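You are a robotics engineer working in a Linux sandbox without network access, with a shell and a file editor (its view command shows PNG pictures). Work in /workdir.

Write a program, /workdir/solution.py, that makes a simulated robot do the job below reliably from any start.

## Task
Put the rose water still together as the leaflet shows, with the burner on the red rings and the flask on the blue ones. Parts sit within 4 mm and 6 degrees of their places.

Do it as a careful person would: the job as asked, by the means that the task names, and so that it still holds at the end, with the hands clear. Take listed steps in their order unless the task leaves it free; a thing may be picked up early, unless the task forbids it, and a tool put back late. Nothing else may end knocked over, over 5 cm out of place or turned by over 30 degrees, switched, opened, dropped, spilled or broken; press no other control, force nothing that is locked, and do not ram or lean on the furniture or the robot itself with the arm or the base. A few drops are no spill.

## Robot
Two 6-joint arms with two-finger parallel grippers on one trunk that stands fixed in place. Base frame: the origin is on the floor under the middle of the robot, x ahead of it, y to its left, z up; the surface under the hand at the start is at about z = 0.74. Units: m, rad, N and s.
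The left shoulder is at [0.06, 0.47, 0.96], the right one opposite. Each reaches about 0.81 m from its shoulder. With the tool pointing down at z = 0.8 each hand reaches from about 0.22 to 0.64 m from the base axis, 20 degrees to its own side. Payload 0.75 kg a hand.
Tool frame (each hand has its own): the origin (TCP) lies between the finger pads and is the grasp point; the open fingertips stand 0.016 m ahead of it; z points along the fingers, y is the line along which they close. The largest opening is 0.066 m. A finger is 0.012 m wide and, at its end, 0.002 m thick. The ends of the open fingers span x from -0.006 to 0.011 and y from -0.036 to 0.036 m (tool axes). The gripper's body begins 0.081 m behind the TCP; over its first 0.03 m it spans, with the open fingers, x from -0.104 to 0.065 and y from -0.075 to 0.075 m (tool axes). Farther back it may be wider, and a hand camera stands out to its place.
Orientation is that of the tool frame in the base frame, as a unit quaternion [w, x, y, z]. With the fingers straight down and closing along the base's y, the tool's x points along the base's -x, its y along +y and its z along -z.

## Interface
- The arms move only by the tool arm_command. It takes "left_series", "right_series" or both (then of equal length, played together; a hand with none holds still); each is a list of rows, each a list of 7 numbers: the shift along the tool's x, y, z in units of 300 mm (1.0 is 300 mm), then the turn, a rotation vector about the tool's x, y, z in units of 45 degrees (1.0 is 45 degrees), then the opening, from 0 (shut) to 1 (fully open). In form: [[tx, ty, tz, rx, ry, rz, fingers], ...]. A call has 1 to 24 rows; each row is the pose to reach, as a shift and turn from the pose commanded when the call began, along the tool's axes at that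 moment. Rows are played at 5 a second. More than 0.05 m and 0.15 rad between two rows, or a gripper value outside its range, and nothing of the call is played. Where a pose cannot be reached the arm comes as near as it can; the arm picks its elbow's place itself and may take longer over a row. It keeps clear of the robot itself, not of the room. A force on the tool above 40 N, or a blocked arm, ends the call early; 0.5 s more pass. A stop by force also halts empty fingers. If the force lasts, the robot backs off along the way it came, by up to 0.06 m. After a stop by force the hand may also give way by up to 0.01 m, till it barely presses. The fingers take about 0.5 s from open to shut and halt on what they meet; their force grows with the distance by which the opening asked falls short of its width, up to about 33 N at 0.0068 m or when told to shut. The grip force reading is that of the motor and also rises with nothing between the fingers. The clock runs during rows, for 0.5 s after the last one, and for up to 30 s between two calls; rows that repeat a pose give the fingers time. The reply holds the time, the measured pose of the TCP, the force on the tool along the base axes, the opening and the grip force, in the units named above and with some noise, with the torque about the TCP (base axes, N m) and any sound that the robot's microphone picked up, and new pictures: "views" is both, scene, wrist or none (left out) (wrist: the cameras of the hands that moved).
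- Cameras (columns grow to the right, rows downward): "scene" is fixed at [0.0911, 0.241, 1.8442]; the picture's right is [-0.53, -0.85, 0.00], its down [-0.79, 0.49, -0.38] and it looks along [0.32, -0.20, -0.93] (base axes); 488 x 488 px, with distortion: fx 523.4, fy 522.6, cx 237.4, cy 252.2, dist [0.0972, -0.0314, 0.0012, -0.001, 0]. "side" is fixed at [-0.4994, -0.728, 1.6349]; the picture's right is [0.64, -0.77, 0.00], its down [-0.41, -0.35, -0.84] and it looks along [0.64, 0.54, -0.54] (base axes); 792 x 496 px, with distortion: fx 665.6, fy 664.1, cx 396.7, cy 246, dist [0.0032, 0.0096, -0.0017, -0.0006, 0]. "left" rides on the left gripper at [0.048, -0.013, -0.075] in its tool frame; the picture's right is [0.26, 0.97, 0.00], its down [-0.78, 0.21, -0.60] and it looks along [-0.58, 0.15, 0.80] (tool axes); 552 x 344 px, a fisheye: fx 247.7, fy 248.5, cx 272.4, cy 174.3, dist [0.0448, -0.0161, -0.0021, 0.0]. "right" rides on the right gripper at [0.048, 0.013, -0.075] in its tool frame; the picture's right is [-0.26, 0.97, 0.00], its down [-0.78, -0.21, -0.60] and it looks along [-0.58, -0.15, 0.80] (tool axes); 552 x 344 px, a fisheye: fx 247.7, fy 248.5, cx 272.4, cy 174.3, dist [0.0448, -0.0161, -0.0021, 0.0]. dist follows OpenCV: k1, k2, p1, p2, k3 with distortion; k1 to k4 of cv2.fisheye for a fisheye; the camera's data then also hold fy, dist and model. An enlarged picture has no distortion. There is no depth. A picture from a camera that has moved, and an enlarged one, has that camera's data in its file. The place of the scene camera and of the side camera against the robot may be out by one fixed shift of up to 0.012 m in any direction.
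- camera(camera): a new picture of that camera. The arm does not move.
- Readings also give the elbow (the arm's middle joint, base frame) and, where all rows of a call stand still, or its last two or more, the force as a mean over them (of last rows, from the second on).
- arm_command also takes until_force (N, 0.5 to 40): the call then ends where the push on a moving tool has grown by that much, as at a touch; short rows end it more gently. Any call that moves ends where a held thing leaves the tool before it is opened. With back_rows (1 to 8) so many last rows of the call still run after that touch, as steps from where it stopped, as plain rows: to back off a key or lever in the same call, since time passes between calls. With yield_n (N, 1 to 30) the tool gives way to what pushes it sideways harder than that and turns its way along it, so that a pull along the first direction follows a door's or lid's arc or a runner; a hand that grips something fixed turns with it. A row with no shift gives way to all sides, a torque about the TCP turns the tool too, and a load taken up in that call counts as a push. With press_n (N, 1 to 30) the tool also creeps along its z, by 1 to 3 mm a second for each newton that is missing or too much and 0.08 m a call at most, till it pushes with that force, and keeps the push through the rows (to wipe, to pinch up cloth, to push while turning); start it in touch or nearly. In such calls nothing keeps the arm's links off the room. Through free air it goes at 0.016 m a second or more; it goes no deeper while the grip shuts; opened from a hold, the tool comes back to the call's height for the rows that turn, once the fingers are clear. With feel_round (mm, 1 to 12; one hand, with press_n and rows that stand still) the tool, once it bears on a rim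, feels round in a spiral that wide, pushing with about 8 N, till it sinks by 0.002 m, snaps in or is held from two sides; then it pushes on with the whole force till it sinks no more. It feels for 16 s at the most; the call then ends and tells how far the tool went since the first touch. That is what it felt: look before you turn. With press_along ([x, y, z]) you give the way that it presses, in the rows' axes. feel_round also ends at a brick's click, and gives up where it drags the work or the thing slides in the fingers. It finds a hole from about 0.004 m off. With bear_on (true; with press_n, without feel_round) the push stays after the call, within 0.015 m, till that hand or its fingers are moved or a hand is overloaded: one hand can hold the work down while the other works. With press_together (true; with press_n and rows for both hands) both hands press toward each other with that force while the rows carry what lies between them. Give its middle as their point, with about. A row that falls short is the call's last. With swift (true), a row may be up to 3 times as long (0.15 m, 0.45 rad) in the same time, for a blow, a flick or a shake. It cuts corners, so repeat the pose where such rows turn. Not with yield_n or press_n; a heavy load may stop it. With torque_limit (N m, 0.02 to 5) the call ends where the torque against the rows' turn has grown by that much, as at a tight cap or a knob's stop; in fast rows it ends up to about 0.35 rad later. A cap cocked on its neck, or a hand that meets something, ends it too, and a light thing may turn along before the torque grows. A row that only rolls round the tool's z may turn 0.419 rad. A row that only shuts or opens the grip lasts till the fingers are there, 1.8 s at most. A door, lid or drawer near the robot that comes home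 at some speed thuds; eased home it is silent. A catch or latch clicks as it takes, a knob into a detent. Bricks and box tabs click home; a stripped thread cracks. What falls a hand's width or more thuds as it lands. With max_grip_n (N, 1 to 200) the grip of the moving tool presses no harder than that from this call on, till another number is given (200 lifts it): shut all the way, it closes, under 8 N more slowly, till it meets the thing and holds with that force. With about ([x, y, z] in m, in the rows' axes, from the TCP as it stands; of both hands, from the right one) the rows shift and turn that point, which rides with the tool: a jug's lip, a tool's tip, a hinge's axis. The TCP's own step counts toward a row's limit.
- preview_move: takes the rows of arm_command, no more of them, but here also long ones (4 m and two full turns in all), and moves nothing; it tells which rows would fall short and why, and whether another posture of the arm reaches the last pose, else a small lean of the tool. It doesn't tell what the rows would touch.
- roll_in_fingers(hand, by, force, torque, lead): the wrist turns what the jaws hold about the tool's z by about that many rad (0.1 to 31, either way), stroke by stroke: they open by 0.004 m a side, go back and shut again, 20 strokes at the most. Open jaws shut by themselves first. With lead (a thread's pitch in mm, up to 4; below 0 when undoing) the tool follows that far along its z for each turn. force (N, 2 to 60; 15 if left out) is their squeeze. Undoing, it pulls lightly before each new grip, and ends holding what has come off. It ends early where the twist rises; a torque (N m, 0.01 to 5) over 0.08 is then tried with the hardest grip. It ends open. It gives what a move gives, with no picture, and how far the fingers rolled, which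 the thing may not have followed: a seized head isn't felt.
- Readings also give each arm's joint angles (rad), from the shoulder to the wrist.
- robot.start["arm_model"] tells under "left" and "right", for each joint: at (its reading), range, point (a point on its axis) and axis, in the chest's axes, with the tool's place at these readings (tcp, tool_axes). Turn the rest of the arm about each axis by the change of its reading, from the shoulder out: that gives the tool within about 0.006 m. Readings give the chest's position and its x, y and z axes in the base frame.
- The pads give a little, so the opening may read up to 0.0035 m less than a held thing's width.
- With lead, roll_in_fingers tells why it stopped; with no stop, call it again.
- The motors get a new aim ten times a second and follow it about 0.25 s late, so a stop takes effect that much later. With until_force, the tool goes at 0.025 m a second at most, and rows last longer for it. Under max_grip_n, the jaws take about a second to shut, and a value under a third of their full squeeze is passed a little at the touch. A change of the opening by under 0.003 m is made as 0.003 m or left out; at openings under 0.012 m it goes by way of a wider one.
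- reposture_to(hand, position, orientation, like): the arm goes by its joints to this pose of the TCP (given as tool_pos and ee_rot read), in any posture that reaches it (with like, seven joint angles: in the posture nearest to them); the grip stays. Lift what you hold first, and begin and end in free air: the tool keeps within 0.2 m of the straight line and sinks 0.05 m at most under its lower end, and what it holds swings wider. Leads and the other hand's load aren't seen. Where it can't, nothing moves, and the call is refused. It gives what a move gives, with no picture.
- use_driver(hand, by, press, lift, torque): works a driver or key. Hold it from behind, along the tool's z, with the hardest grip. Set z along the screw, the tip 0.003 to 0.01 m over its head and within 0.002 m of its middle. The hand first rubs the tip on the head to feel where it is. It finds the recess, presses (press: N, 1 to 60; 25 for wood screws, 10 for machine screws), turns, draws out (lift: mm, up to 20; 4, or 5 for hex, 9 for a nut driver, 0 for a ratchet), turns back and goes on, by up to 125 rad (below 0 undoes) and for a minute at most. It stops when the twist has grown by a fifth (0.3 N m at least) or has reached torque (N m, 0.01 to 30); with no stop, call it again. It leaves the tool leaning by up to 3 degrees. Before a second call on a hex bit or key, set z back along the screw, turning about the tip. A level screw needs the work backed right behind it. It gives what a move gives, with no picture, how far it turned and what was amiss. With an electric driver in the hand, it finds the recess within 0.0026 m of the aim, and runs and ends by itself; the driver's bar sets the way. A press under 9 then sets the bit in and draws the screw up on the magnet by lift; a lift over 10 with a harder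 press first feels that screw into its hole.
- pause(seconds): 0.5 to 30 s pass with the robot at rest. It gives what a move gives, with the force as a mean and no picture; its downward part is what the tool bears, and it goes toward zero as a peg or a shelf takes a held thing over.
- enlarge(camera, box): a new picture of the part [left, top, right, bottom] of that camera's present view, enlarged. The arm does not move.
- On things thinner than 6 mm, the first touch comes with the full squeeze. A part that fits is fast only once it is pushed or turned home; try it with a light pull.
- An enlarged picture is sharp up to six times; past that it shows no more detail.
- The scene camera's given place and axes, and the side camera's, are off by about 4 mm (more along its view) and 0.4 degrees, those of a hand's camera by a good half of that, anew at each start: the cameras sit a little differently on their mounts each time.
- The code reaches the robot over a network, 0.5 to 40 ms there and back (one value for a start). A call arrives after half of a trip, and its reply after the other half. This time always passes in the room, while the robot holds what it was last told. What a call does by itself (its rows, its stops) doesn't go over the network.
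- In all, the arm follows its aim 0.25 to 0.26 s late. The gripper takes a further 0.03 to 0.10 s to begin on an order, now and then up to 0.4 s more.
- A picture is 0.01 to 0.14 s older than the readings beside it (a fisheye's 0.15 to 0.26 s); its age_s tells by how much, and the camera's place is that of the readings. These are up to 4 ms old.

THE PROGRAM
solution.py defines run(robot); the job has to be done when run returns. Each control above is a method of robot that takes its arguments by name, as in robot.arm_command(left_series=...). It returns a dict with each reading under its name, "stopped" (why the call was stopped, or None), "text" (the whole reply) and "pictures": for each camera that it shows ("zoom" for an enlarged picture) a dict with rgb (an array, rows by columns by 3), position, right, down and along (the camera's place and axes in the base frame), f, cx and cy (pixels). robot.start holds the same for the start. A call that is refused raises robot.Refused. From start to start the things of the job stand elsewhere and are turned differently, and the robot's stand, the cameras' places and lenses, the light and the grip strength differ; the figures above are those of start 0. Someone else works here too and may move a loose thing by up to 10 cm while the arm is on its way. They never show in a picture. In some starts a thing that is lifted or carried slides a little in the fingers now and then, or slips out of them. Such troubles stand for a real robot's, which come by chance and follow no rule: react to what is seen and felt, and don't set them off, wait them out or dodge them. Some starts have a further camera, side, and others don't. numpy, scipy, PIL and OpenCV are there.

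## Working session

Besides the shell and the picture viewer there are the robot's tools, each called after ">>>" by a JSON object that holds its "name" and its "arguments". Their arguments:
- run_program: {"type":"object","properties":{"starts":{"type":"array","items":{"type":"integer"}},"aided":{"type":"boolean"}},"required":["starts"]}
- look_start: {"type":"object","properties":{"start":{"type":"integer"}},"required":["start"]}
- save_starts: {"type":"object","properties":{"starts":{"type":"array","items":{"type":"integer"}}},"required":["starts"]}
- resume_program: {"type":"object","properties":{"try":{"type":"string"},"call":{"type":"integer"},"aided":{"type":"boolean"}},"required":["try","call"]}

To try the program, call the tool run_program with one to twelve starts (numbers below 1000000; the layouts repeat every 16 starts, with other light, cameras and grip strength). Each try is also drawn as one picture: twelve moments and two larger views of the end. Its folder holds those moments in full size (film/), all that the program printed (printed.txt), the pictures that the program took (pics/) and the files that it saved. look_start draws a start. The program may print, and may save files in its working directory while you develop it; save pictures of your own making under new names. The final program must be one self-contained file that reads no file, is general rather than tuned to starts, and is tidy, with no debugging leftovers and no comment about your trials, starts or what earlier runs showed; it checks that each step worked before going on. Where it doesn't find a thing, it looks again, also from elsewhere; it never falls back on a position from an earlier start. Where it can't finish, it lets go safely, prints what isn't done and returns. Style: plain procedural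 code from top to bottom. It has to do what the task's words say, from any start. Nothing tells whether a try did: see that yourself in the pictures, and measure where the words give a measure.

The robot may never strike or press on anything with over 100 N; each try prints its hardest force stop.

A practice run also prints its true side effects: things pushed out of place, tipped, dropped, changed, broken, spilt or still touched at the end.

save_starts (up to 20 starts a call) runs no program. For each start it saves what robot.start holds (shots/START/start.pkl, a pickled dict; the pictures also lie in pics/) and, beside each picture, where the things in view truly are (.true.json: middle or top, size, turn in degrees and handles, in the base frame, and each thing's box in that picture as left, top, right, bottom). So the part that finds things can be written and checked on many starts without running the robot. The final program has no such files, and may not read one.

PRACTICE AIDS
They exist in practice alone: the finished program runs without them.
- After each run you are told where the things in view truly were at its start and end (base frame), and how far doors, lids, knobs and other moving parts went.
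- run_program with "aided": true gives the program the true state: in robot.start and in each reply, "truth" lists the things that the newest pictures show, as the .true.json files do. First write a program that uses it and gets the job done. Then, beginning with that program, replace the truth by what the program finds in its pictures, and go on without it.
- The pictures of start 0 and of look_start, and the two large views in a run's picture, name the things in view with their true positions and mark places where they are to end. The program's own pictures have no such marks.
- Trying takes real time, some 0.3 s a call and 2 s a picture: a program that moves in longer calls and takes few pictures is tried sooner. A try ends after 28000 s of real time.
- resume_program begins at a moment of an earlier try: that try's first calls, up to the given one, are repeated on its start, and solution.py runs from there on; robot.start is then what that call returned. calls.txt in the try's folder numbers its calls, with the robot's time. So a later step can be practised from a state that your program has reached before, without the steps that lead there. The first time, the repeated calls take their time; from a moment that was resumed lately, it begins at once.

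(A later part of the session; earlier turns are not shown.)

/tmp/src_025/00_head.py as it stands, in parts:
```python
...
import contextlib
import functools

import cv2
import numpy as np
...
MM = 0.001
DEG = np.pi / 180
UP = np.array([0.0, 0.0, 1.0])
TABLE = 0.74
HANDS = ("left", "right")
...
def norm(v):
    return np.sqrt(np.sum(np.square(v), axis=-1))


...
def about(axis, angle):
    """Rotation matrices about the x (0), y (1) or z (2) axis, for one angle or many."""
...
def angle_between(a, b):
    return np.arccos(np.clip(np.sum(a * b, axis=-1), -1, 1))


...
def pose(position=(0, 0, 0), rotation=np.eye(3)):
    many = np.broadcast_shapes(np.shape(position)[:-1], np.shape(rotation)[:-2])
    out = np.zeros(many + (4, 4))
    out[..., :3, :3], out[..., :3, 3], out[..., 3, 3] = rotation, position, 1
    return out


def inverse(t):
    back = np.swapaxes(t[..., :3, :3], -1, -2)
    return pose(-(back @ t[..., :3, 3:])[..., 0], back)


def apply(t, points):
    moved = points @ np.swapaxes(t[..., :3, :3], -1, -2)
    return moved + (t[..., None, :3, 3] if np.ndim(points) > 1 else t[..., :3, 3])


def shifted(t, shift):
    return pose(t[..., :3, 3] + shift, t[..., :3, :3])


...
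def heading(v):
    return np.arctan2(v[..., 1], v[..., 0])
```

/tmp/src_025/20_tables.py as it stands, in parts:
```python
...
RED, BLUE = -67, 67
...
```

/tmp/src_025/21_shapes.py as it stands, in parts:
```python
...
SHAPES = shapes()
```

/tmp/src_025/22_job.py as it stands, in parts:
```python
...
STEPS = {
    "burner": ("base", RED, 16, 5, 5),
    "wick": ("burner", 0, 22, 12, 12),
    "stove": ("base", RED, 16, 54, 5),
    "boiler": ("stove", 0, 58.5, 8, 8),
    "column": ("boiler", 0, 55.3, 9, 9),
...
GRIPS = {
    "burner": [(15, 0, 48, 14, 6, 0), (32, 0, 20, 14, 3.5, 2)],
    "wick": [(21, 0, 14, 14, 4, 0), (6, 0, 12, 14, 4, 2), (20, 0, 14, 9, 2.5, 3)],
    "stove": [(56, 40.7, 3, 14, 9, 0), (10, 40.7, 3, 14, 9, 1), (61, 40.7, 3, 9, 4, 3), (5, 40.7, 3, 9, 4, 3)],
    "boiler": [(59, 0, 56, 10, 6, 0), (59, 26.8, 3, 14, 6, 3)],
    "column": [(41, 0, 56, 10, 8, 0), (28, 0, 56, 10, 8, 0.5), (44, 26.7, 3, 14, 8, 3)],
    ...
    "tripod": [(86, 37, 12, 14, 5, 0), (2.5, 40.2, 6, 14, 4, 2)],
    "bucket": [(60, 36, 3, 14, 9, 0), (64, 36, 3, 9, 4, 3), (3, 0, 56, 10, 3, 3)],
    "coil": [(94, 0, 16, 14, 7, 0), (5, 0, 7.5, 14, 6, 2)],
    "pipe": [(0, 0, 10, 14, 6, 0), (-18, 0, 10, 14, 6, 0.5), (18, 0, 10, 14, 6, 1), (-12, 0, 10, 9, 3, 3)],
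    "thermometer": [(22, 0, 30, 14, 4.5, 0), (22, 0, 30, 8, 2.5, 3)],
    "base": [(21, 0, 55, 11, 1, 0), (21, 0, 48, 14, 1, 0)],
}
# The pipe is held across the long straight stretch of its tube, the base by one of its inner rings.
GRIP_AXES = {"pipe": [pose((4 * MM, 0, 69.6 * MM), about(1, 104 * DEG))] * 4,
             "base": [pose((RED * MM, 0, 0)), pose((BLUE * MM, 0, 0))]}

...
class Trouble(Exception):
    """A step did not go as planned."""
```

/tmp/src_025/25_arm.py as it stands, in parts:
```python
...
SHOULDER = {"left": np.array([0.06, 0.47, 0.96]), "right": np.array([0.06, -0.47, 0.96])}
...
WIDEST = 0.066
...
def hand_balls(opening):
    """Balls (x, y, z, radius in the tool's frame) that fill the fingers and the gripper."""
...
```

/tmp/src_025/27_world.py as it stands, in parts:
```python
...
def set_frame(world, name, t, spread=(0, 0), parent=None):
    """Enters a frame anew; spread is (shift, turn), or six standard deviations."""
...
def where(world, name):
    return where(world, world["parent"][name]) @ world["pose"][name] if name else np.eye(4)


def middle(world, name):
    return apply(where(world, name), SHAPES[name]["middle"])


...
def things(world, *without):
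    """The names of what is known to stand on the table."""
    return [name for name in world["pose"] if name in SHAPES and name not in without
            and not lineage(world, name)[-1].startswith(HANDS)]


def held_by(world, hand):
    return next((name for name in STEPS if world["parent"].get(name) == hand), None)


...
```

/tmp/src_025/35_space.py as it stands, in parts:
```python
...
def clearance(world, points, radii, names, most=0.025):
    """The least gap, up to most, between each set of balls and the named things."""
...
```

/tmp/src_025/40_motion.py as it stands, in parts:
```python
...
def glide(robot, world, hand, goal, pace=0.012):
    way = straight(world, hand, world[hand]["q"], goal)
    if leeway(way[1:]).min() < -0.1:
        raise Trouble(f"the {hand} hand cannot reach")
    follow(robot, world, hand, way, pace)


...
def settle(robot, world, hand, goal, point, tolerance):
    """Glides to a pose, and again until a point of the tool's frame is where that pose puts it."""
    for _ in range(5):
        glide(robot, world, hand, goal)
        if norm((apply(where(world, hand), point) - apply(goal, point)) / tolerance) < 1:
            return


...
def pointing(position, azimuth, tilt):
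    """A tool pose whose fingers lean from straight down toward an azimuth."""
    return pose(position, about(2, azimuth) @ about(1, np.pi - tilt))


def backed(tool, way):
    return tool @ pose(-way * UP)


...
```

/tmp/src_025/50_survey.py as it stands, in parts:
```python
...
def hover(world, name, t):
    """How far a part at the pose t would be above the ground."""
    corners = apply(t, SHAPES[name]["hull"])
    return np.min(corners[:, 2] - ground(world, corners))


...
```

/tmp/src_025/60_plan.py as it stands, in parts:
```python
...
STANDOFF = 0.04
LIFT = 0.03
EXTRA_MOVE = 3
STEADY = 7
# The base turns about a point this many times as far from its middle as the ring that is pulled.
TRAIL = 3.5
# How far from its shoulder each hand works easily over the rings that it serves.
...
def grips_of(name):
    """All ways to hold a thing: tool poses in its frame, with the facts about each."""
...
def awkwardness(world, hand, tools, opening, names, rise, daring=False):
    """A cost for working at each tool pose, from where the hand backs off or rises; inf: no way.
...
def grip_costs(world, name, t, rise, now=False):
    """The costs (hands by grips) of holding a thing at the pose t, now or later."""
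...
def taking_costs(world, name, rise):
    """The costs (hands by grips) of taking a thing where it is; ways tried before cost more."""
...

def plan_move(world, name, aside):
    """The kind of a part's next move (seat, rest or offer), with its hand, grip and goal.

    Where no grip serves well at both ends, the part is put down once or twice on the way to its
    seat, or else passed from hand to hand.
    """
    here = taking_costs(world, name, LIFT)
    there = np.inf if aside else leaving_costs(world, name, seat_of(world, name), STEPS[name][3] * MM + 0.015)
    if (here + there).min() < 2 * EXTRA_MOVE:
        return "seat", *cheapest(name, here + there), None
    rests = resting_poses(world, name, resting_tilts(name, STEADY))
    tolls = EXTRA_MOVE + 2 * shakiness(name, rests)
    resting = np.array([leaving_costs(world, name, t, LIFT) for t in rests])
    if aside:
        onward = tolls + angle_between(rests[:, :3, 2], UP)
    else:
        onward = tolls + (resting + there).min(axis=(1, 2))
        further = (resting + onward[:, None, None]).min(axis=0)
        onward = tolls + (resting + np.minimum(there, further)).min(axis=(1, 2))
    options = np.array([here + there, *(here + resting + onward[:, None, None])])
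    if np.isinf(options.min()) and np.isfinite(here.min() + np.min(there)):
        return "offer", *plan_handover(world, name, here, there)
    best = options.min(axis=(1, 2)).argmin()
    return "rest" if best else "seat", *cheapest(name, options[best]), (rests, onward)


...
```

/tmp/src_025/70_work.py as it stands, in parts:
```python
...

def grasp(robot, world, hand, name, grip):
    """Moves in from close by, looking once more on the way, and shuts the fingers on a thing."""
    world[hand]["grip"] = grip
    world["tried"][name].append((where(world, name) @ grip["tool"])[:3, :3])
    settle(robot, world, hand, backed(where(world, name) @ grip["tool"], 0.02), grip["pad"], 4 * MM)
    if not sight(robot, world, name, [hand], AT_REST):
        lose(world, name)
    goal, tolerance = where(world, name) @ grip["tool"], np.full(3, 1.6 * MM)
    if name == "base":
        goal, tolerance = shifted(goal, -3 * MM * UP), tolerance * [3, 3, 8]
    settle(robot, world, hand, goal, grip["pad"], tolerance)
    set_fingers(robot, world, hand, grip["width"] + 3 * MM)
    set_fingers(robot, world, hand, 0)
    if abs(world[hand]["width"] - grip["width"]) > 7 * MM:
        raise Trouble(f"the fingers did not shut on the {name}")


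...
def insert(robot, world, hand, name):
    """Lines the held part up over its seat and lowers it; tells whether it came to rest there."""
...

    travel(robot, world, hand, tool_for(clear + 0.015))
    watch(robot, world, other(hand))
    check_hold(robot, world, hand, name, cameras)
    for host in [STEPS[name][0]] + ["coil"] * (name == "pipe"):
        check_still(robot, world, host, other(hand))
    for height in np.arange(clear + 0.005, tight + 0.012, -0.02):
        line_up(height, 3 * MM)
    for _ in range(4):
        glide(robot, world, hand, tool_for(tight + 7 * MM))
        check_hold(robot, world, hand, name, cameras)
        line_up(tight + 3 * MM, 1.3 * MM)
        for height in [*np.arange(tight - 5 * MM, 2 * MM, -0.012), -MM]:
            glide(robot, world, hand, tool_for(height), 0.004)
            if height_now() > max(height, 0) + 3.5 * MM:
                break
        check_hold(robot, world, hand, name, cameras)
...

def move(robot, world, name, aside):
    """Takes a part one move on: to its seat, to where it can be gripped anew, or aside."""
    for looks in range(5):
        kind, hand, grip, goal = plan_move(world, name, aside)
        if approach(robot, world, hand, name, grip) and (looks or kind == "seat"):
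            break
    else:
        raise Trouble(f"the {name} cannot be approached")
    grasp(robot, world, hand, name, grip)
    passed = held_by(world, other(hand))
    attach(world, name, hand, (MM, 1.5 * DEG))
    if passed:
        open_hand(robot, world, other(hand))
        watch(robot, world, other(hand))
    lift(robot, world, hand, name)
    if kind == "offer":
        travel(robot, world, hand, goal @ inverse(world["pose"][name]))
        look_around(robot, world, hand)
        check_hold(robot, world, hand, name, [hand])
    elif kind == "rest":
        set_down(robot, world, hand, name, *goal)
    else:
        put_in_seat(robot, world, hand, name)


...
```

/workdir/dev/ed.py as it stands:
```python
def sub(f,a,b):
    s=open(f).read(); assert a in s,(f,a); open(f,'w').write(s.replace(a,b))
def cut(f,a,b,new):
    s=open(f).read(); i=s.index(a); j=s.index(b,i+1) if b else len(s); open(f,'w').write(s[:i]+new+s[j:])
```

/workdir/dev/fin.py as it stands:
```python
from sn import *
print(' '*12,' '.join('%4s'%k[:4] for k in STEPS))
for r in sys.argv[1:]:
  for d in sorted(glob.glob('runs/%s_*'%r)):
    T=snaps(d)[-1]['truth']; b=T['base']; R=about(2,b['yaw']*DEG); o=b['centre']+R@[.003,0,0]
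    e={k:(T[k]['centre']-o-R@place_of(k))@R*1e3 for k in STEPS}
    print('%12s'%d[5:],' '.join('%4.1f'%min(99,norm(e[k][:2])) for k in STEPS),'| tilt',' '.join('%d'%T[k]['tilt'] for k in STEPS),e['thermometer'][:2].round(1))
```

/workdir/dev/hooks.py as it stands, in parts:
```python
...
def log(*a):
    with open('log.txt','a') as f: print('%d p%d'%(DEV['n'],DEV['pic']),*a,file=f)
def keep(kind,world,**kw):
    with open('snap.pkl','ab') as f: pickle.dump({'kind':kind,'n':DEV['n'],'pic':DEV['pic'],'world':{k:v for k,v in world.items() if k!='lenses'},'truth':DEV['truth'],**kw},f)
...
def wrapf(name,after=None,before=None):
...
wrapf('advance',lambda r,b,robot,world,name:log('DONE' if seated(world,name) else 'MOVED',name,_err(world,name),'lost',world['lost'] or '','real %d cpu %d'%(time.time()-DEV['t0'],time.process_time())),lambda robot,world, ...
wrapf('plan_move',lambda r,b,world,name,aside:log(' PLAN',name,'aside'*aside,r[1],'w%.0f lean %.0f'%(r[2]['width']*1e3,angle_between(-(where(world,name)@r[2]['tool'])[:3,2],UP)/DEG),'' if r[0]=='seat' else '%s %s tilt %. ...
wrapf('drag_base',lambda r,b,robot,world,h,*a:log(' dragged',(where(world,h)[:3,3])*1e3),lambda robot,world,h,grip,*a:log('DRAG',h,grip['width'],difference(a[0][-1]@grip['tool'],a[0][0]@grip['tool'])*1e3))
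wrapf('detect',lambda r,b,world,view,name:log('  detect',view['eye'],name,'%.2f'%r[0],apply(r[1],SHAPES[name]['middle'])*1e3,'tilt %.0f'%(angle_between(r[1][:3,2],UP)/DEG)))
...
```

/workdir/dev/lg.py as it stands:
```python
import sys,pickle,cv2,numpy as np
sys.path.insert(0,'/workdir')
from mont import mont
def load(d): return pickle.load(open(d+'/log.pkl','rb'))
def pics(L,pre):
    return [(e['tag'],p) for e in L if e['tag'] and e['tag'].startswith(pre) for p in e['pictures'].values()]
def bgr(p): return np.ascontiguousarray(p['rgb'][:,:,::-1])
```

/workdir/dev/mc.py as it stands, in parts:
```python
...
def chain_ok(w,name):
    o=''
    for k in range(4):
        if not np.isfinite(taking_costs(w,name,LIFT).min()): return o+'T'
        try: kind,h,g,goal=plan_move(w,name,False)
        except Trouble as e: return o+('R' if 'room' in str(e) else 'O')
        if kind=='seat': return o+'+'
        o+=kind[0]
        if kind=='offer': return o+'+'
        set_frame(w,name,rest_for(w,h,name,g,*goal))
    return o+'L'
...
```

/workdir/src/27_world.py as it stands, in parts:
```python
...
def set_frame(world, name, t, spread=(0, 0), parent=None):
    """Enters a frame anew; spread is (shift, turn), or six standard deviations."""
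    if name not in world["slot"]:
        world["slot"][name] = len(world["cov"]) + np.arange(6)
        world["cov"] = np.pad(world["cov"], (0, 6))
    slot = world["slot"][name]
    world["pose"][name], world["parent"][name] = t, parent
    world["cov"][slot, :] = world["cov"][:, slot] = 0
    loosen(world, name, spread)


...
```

```bash
cd /workdir && python - <<'E'
import sys; sys.path.insert(0,'dev')
from ed import *
f='src/22_job.py'
sub(f,'(3, 0, 56, 10, 3, 3)]','(2.2, 0, 56, 9, 2.8, 3)]')
sub(f,'''(18, 0, 10, 14, 6, 1), (-12, 0, 10, 9, 3, 3)],''','''(18, 0, 10, 14, 6, 1),
             (-18, 0, 10, 9, 2.5, 3), (12, 0, 10, 9, 2.5, 3), (78, 0, 13, 10, 3.5, 4), (30, 0, 10, 10, 3, 5)],''')
sub(f,'''# The pipe is held across the long straight stretch of its tube, the base by one of its inner rings.
GRIP_AXES = {"pipe": [pose((4 * MM, 0, 69.6 * MM), about(1, 104 * DEG))] * 4,
             "base": [pose((RED * MM, 0, 0)), pose((BLUE * MM, 0, 0))]}''','''# The base is held by one of its inner rings, the pipe across its long stretch or one of its ends.
ENDS = [pose((RED * MM, 0, 0)), pose((BLUE * MM, 0, 0))]
GRIP_AXES = {"base": ENDS, "pipe": [pose((4 * MM, 0, 69.6 * MM), about(1, 104 * DEG))] * 5 + ENDS}''')
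f='src/60_plan.py'
sub(f,'def plan_move(','''def plan_shove(world, name):
    """The hand, its start (as a grip) and the shift that best push a part to where it can be taken."""
    t, others, balls = where(world, name), things(world, name), hand_balls(SHOVE_OPENING)
    skin, lengths = apply(t, SHAPES[name]["skin"]), np.linspace(-0.01, SHOVE, 8)
    run_up = np.arange(-SHAPES[name]["radius"] - 0.04, 0.04, 3 * MM)
    best, least = None, np.inf
    for yaw in np.arange(12) * 30 * DEG:
        direction = about(2, yaw)[:, 0]
        swept = np.vstack([skin + length * direction + 3 * MM * UP for length in lengths[3:]])
        if clearance(world, swept, 0, others) < 0 or direction[0] < 0.5 and swept[:, 0].min() < world["edge"] + 0.06:
            continue
        after = min(grip_costs(world, name, shifted(t, SHOVE * direction), LIFT).min(), 3 * EXTRA_MOVE)
        after += 20 * norm(middle(world, name) + SHOVE * direction - [world["edge"] + 0.15, 0, TABLE])
        for hand, tilt, roll, height in itertools.product(HANDS, (0, 20, 40), range(4), (4 * MM, 12 * MM)):
            tip = np.r_[skin[:, :2].mean(axis=0), skin[:, 2].min() + height]
            azimuth = heading(tip - SHOULDER[hand])
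            tools = (pointing(tip + np.outer(run_up, direction), azimuth, tilt * DEG)
                     @ pose(-0.016 * UP, about(2, azimuth - yaw + roll * 90 * DEG)))
            touching = clearance(world, apply(tools, balls[:, :3]), balls[:, 3], [name]) < -MM
            way = shifted(tools[touching.argmax()], np.outer(lengths, direction))
            cost = after + roll % 2 + awkwardness(world, hand, way, SHOVE_OPENING, others, 0).max() / 2
            if touching.any() and cost < least:
                grip = {"tool": inverse(t) @ way[0], "opening": SHOVE_OPENING}
                best, least = (hand, grip, np.ptp(lengths) * direction), cost
    if not best:
        world["lost"].add(name)
        raise Trouble(f"there is no way to take the {name}")
    return best


def plan_move(''')
sub(f,'''    """The kind of a part's next move (seat, rest or offer), with its hand, grip and goal.

    Where no grip serves well at both ends, the part is put down once or twice on the way to its
    seat, or else passed from hand to hand.
    """
    here = taking_costs(world, name, LIFT)
''','''    """The kind of a part's next move (seat, rest, offer or shove), with its hand, grip and goal.

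    Where no grip serves well at both ends, the part is put down once or twice on the way to its
    seat, or else passed from hand to hand.  Where it cannot be gripped, it is pushed first.
    """
    here = taking_costs(world, name, LIFT)
    if np.isinf(here.min()) and name in things(world):
        return "shove", *plan_shove(world, name)
''')
sub(f,'STEADY = 7\n','STEADY = 7\nSHOVE, SHOVE_OPENING = 0.04, 8 * MM\n')
sub('src/00_head.py','import functools\n','import functools\nimport itertools\n')
f='src/70_work.py'
sub(f,'def move(','''def shove(robot, world, hand, name, start, shift):
    """Slowly pushes a part along with the fingertips."""
    world["lost"].add(name)
    settle(robot, world, hand, start, 0.016 * UP, 2 * MM)
    glide(robot, world, hand, shifted(start, shift), 0.003)
    glide(robot, world, hand, backed(shifted(start, 0.6 * shift), STANDOFF), 0.008)


def move(''')
sub(f,'''    grasp(robot, world, hand, name, grip)
    passed =''','''    if kind == "shove":
        shove(robot, world, hand, name, where(world, name) @ grip["tool"], goal)
        return
    grasp(robot, world, hand, name, grip)
    passed =''')
f='dev/hooks.py'
cut(f,"wrapf('plan_move'","wrapf('drag_base'",'''wrapf('plan_move',lambda r,b,world,name,aside:log(' PLAN',name,'aside'*aside,r[1],'w%.0f lean %.0f'%(r[2].get('width',0)*1e3,angle_between(-(where(world,name)@r[2]['tool'])[:3,2],UP)/DEG),'' if r[0]=='seat' else r[0]+' ','at',(middle(world,name)*1e3).round(),'tilt %.0f'%(angle_between(where(world,name)[:3,2],UP)/DEG)),lambda world,name,aside:keep('plan',world,name=name,aside=aside))
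''')
sub('dev/mc.py',"        if not np.isfinite(taking_costs(w,name,LIFT).min()): return o+'T'\n","")
sub('dev/mc.py',"        if kind=='offer'","        if kind=='shove': t=shifted(where(w,name),goal*.8); set_frame(w,name,shifted(t,-hover(w,name,t)*UP)); continue\n        if kind=='offer'")
sub('dev/mc.py',"range(4)","range(6)")
E
cat > dev/t34.py <<'E'
from mc import *
def f(r):
    t0=time.time(); return '%s %d L%d %s -> %s t%.0f'%(*r[:4],chain_ok(r[5],r[0]),time.time()-t0)
import multiprocessing as mp
R=[r for r in pickle.load(open('/tmp/mc.pkl','rb')) if r[3][-1]!='+' and not(r[1]==180 and (r[0]=='boiler' or r[0]=='bucket' and r[2]>2))]
print('; '.join(mp.Pool(2).map(f,R,1)))
E
time python dev/t34.py
```

```text
multiprocessing.pool.RemoteTraceback: 
"""
Traceback (most recent call last):
  File "/workdir/dev/t34.py", line 3, in f
    t0=time.time(); return '%s %d L%d %s -> %s t%.0f'%(*r[:4],chain_ok(r[5],r[0]),time.time()-t0)
                                                              ~~~~~~~~^^^^^^^^^^^
  File "/workdir/dev/mc.py", line 5, in chain_ok
    try: kind,h,g,goal=plan_move(w,name,False)
                       ~~~~~~~~~^^^^^^^^^^^^^^
  File "/workdir/src/60_plan.py", line 230, in plan_move
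    return "shove", *plan_shove(world, name)
                     ~~~~~~~~~~^^^^^^^^^^^^^
  File "/workdir/src/60_plan.py", line 217, in plan_shove
    world["lost"].add(name)
    ~~~~~^^^^^^^^
KeyError: 'lost'
"""

The above exception was the direct cause of the following exception:

Traceback (most recent call last):
  File "/workdir/dev/t34.py", line 6, in <module>
    print('; '.join(mp.Pool(2).map(f,R,1)))
                    ~~~~~~~~~~~~~~^^^^^^^
KeyError: 'lost'

real	1m23.941s
user	2m32.608s
sys	0m8.456s
```

```bash
cd /workdir && sed -i "s/^    o=''$/    o=''; w['lost']=set()/" dev/mc.py && time python dev/t34.py 2>&1 | tail -5
```

```text
bucket 89 L3 T -> ssssssL t4; pipe -91 L3 T -> O t2; thermometer 51 L3 T -> O t2; thermometer 90 L3 T -> O t2; thermometer 180 L3 T -> O t1; pipe -91 L4 T -> + t14; boiler 123 L5 T -> ssssssL t10; wick 90 L7 T -> O t0; stove 90 L7 T -> s+ t7; pipe -91 L7 T -> + t20; thermometer 90 L7 T -> O t1; wick 90 L9 T -> O t1; funnel 180 L10 O -> O t15; bucket 89 L10 T -> ssO t7; pipe -91 L10 O -> + t6; pipe 91 L10 O -> o+ t25; thermometer 90 L12 T -> s+ t12; thermometer 180 L12 T -> O t1; wick 70 L13 T -> O t1; wick 90 L13 T -> O t2; bucket 89 L14 T -> s+ t3; wick 90 L0 T -> sr+ t7; bucket 89 L0 T -> s+ t4; bucket 180 L0 T -> O t7; wick 90 L1 T -> O t0; bucket 180 L1 T -> O t7; bucket 180 L2 T -> O t7
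real	1m24.299s
user	2m34.842s
sys	0m9.330s
```

```bash
cd /workdir && python - <<'E'
import sys; sys.path.insert(0,'dev')
from vz import *
import vz
def show(k):
    g=grips_of(k); kind=g['family']//(48*24*2); th=(angle_between(-g['tool'][:,:3,2],UP)/DEG).round()
    print(k,len(kind),[(i,int(th[kind==i].min()),int(th[kind==i].max()),int((kind==i).sum())) if (kind==i).any() else (i,None) for i in range(len(GRIPS[k]))])
for k in GRIPS: show(k)
for g in ((2.2,0,56,9,2.5,3),(2,0,56,9,2,3),(2.5,0,56,10,2,3)):
    GRIPS['bucket'][2]=g; grips_of.cache_clear(); show('bucket')
E
```

```text
burner 1464 [(0, 0, 180, 1152), (1, 0, 75, 312)]
wick 1032 [(0, 0, 75, 384), (1, 113, 180, 336), (2, 0, 52, 312)]
stove 2640 [(0, 0, 180, 624), (1, 0, 180, 576), (2, 0, 180, 720), (3, 0, 180, 720)]
boiler 1224 [(0, 0, 105, 648), (1, 0, 45, 576)]
column 2736 [(0, 0, 180, 1152), (1, 0, 180, 1152), (2, 0, 38, 432)]
basket 1848 [(0, 0, 113, 696), (1, 0, 180, 1152)]
dome 1872 [(0, 0, 113, 720), (1, 0, 180, 1152)]
flask 3000 [(0, 0, 180, 1152), (1, 0, 113, 696), (2, 0, 180, 1152)]
funnel 2664 [(0, 0, 180, 1152), (1, 113, 180, 360), (2, 0, 180, 1152)]
tripod 1476 [(0, 0, 128, 702), (1, 52, 180, 774)]
bucket 1080 [(0, 0, 38, 432), (1, 0, 45, 576), (2, 172, 180, 72)]
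coil 1336 [(0, 0, 113, 688), (1, 75, 180, 648)]
pipe 5219 [(0, 1, 179, 764), (1, 1, 179, 669), (2, 1, 179, 711), (3, 1, 179, 699), (4, 1, 179, 759), (5, 0, 180, 764), (6, 0, 180, 853)]
thermometer 2304 [(0, 0, 180, 1152), (1, 0, 180, 1152)]
base 566 [(0, 0, 45, 283), (1, 0, 45, 283)]
bucket 1104 [(0, 0, 38, 432), (1, 0, 45, 576), (2, 165, 180, 96)]
bucket 1176 [(0, 0, 38, 432), (1, 0, 45, 576), (2, 158, 180, 168)]
bucket 1128 [(0, 0, 38, 432), (1, 0, 45, 576), (2, 165, 180, 120)]
```

```bash
cd /workdir && sed -i 's/(2.2, 0, 56, 9, 2.8, 3)/(2, 0, 56, 9, 2, 3)/' src/22_job.py && cat > dev/drops.py <<'E'

# ---- dev: let go of some parts early in their carry, to practise the recovery
RNG=np.random.default_rng(); DROPS=list(RNG.choice(list(STEPS),4,replace=False))
LIMIT=1400
_play=play
class Opener:
    def __init__(s,r,v): s.r,s.v=r,v
    def arm_command(s,**kw):
        for rows in kw.values():
            for row in rows[-2:]: row[6]=s.v
        return s.r.arm_command(**kw)
def play(robot,world,hand,aims):
    name=held_by(world,hand)
    if name in DROPS and len(aims)>12 and norm(aims[-1]-aims[0])>.25:
        DROPS.remove(name); k=min(RNG.integers(5,11),len(aims)-7)
        try: _play(Opener(robot,min(1,(world[hand]['width']+.012)/WIDEST)),world,hand,aims[:k])
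        finally: log('DROPPED',name,k,(middle(world,name)*1e3).round())
        world[hand]['opening']=min(WIDEST,world[hand]['width']+.006); _play(robot,world,hand,np.tile(aims[k-1],(2,1)))
        world[hand]['opening']=0; _play(robot,world,hand,np.tile(aims[k-1],(2,1)))
        raise Trouble('dropped '+name)
    _play(robot,world,hand,aims)
E
sed -i 's/DRAG\\|/DROPPED\\| shove \\|/' dev/ev.sh; ./build.sh dev/hooks.py dev/drops.py
```

```text
(no output)
```

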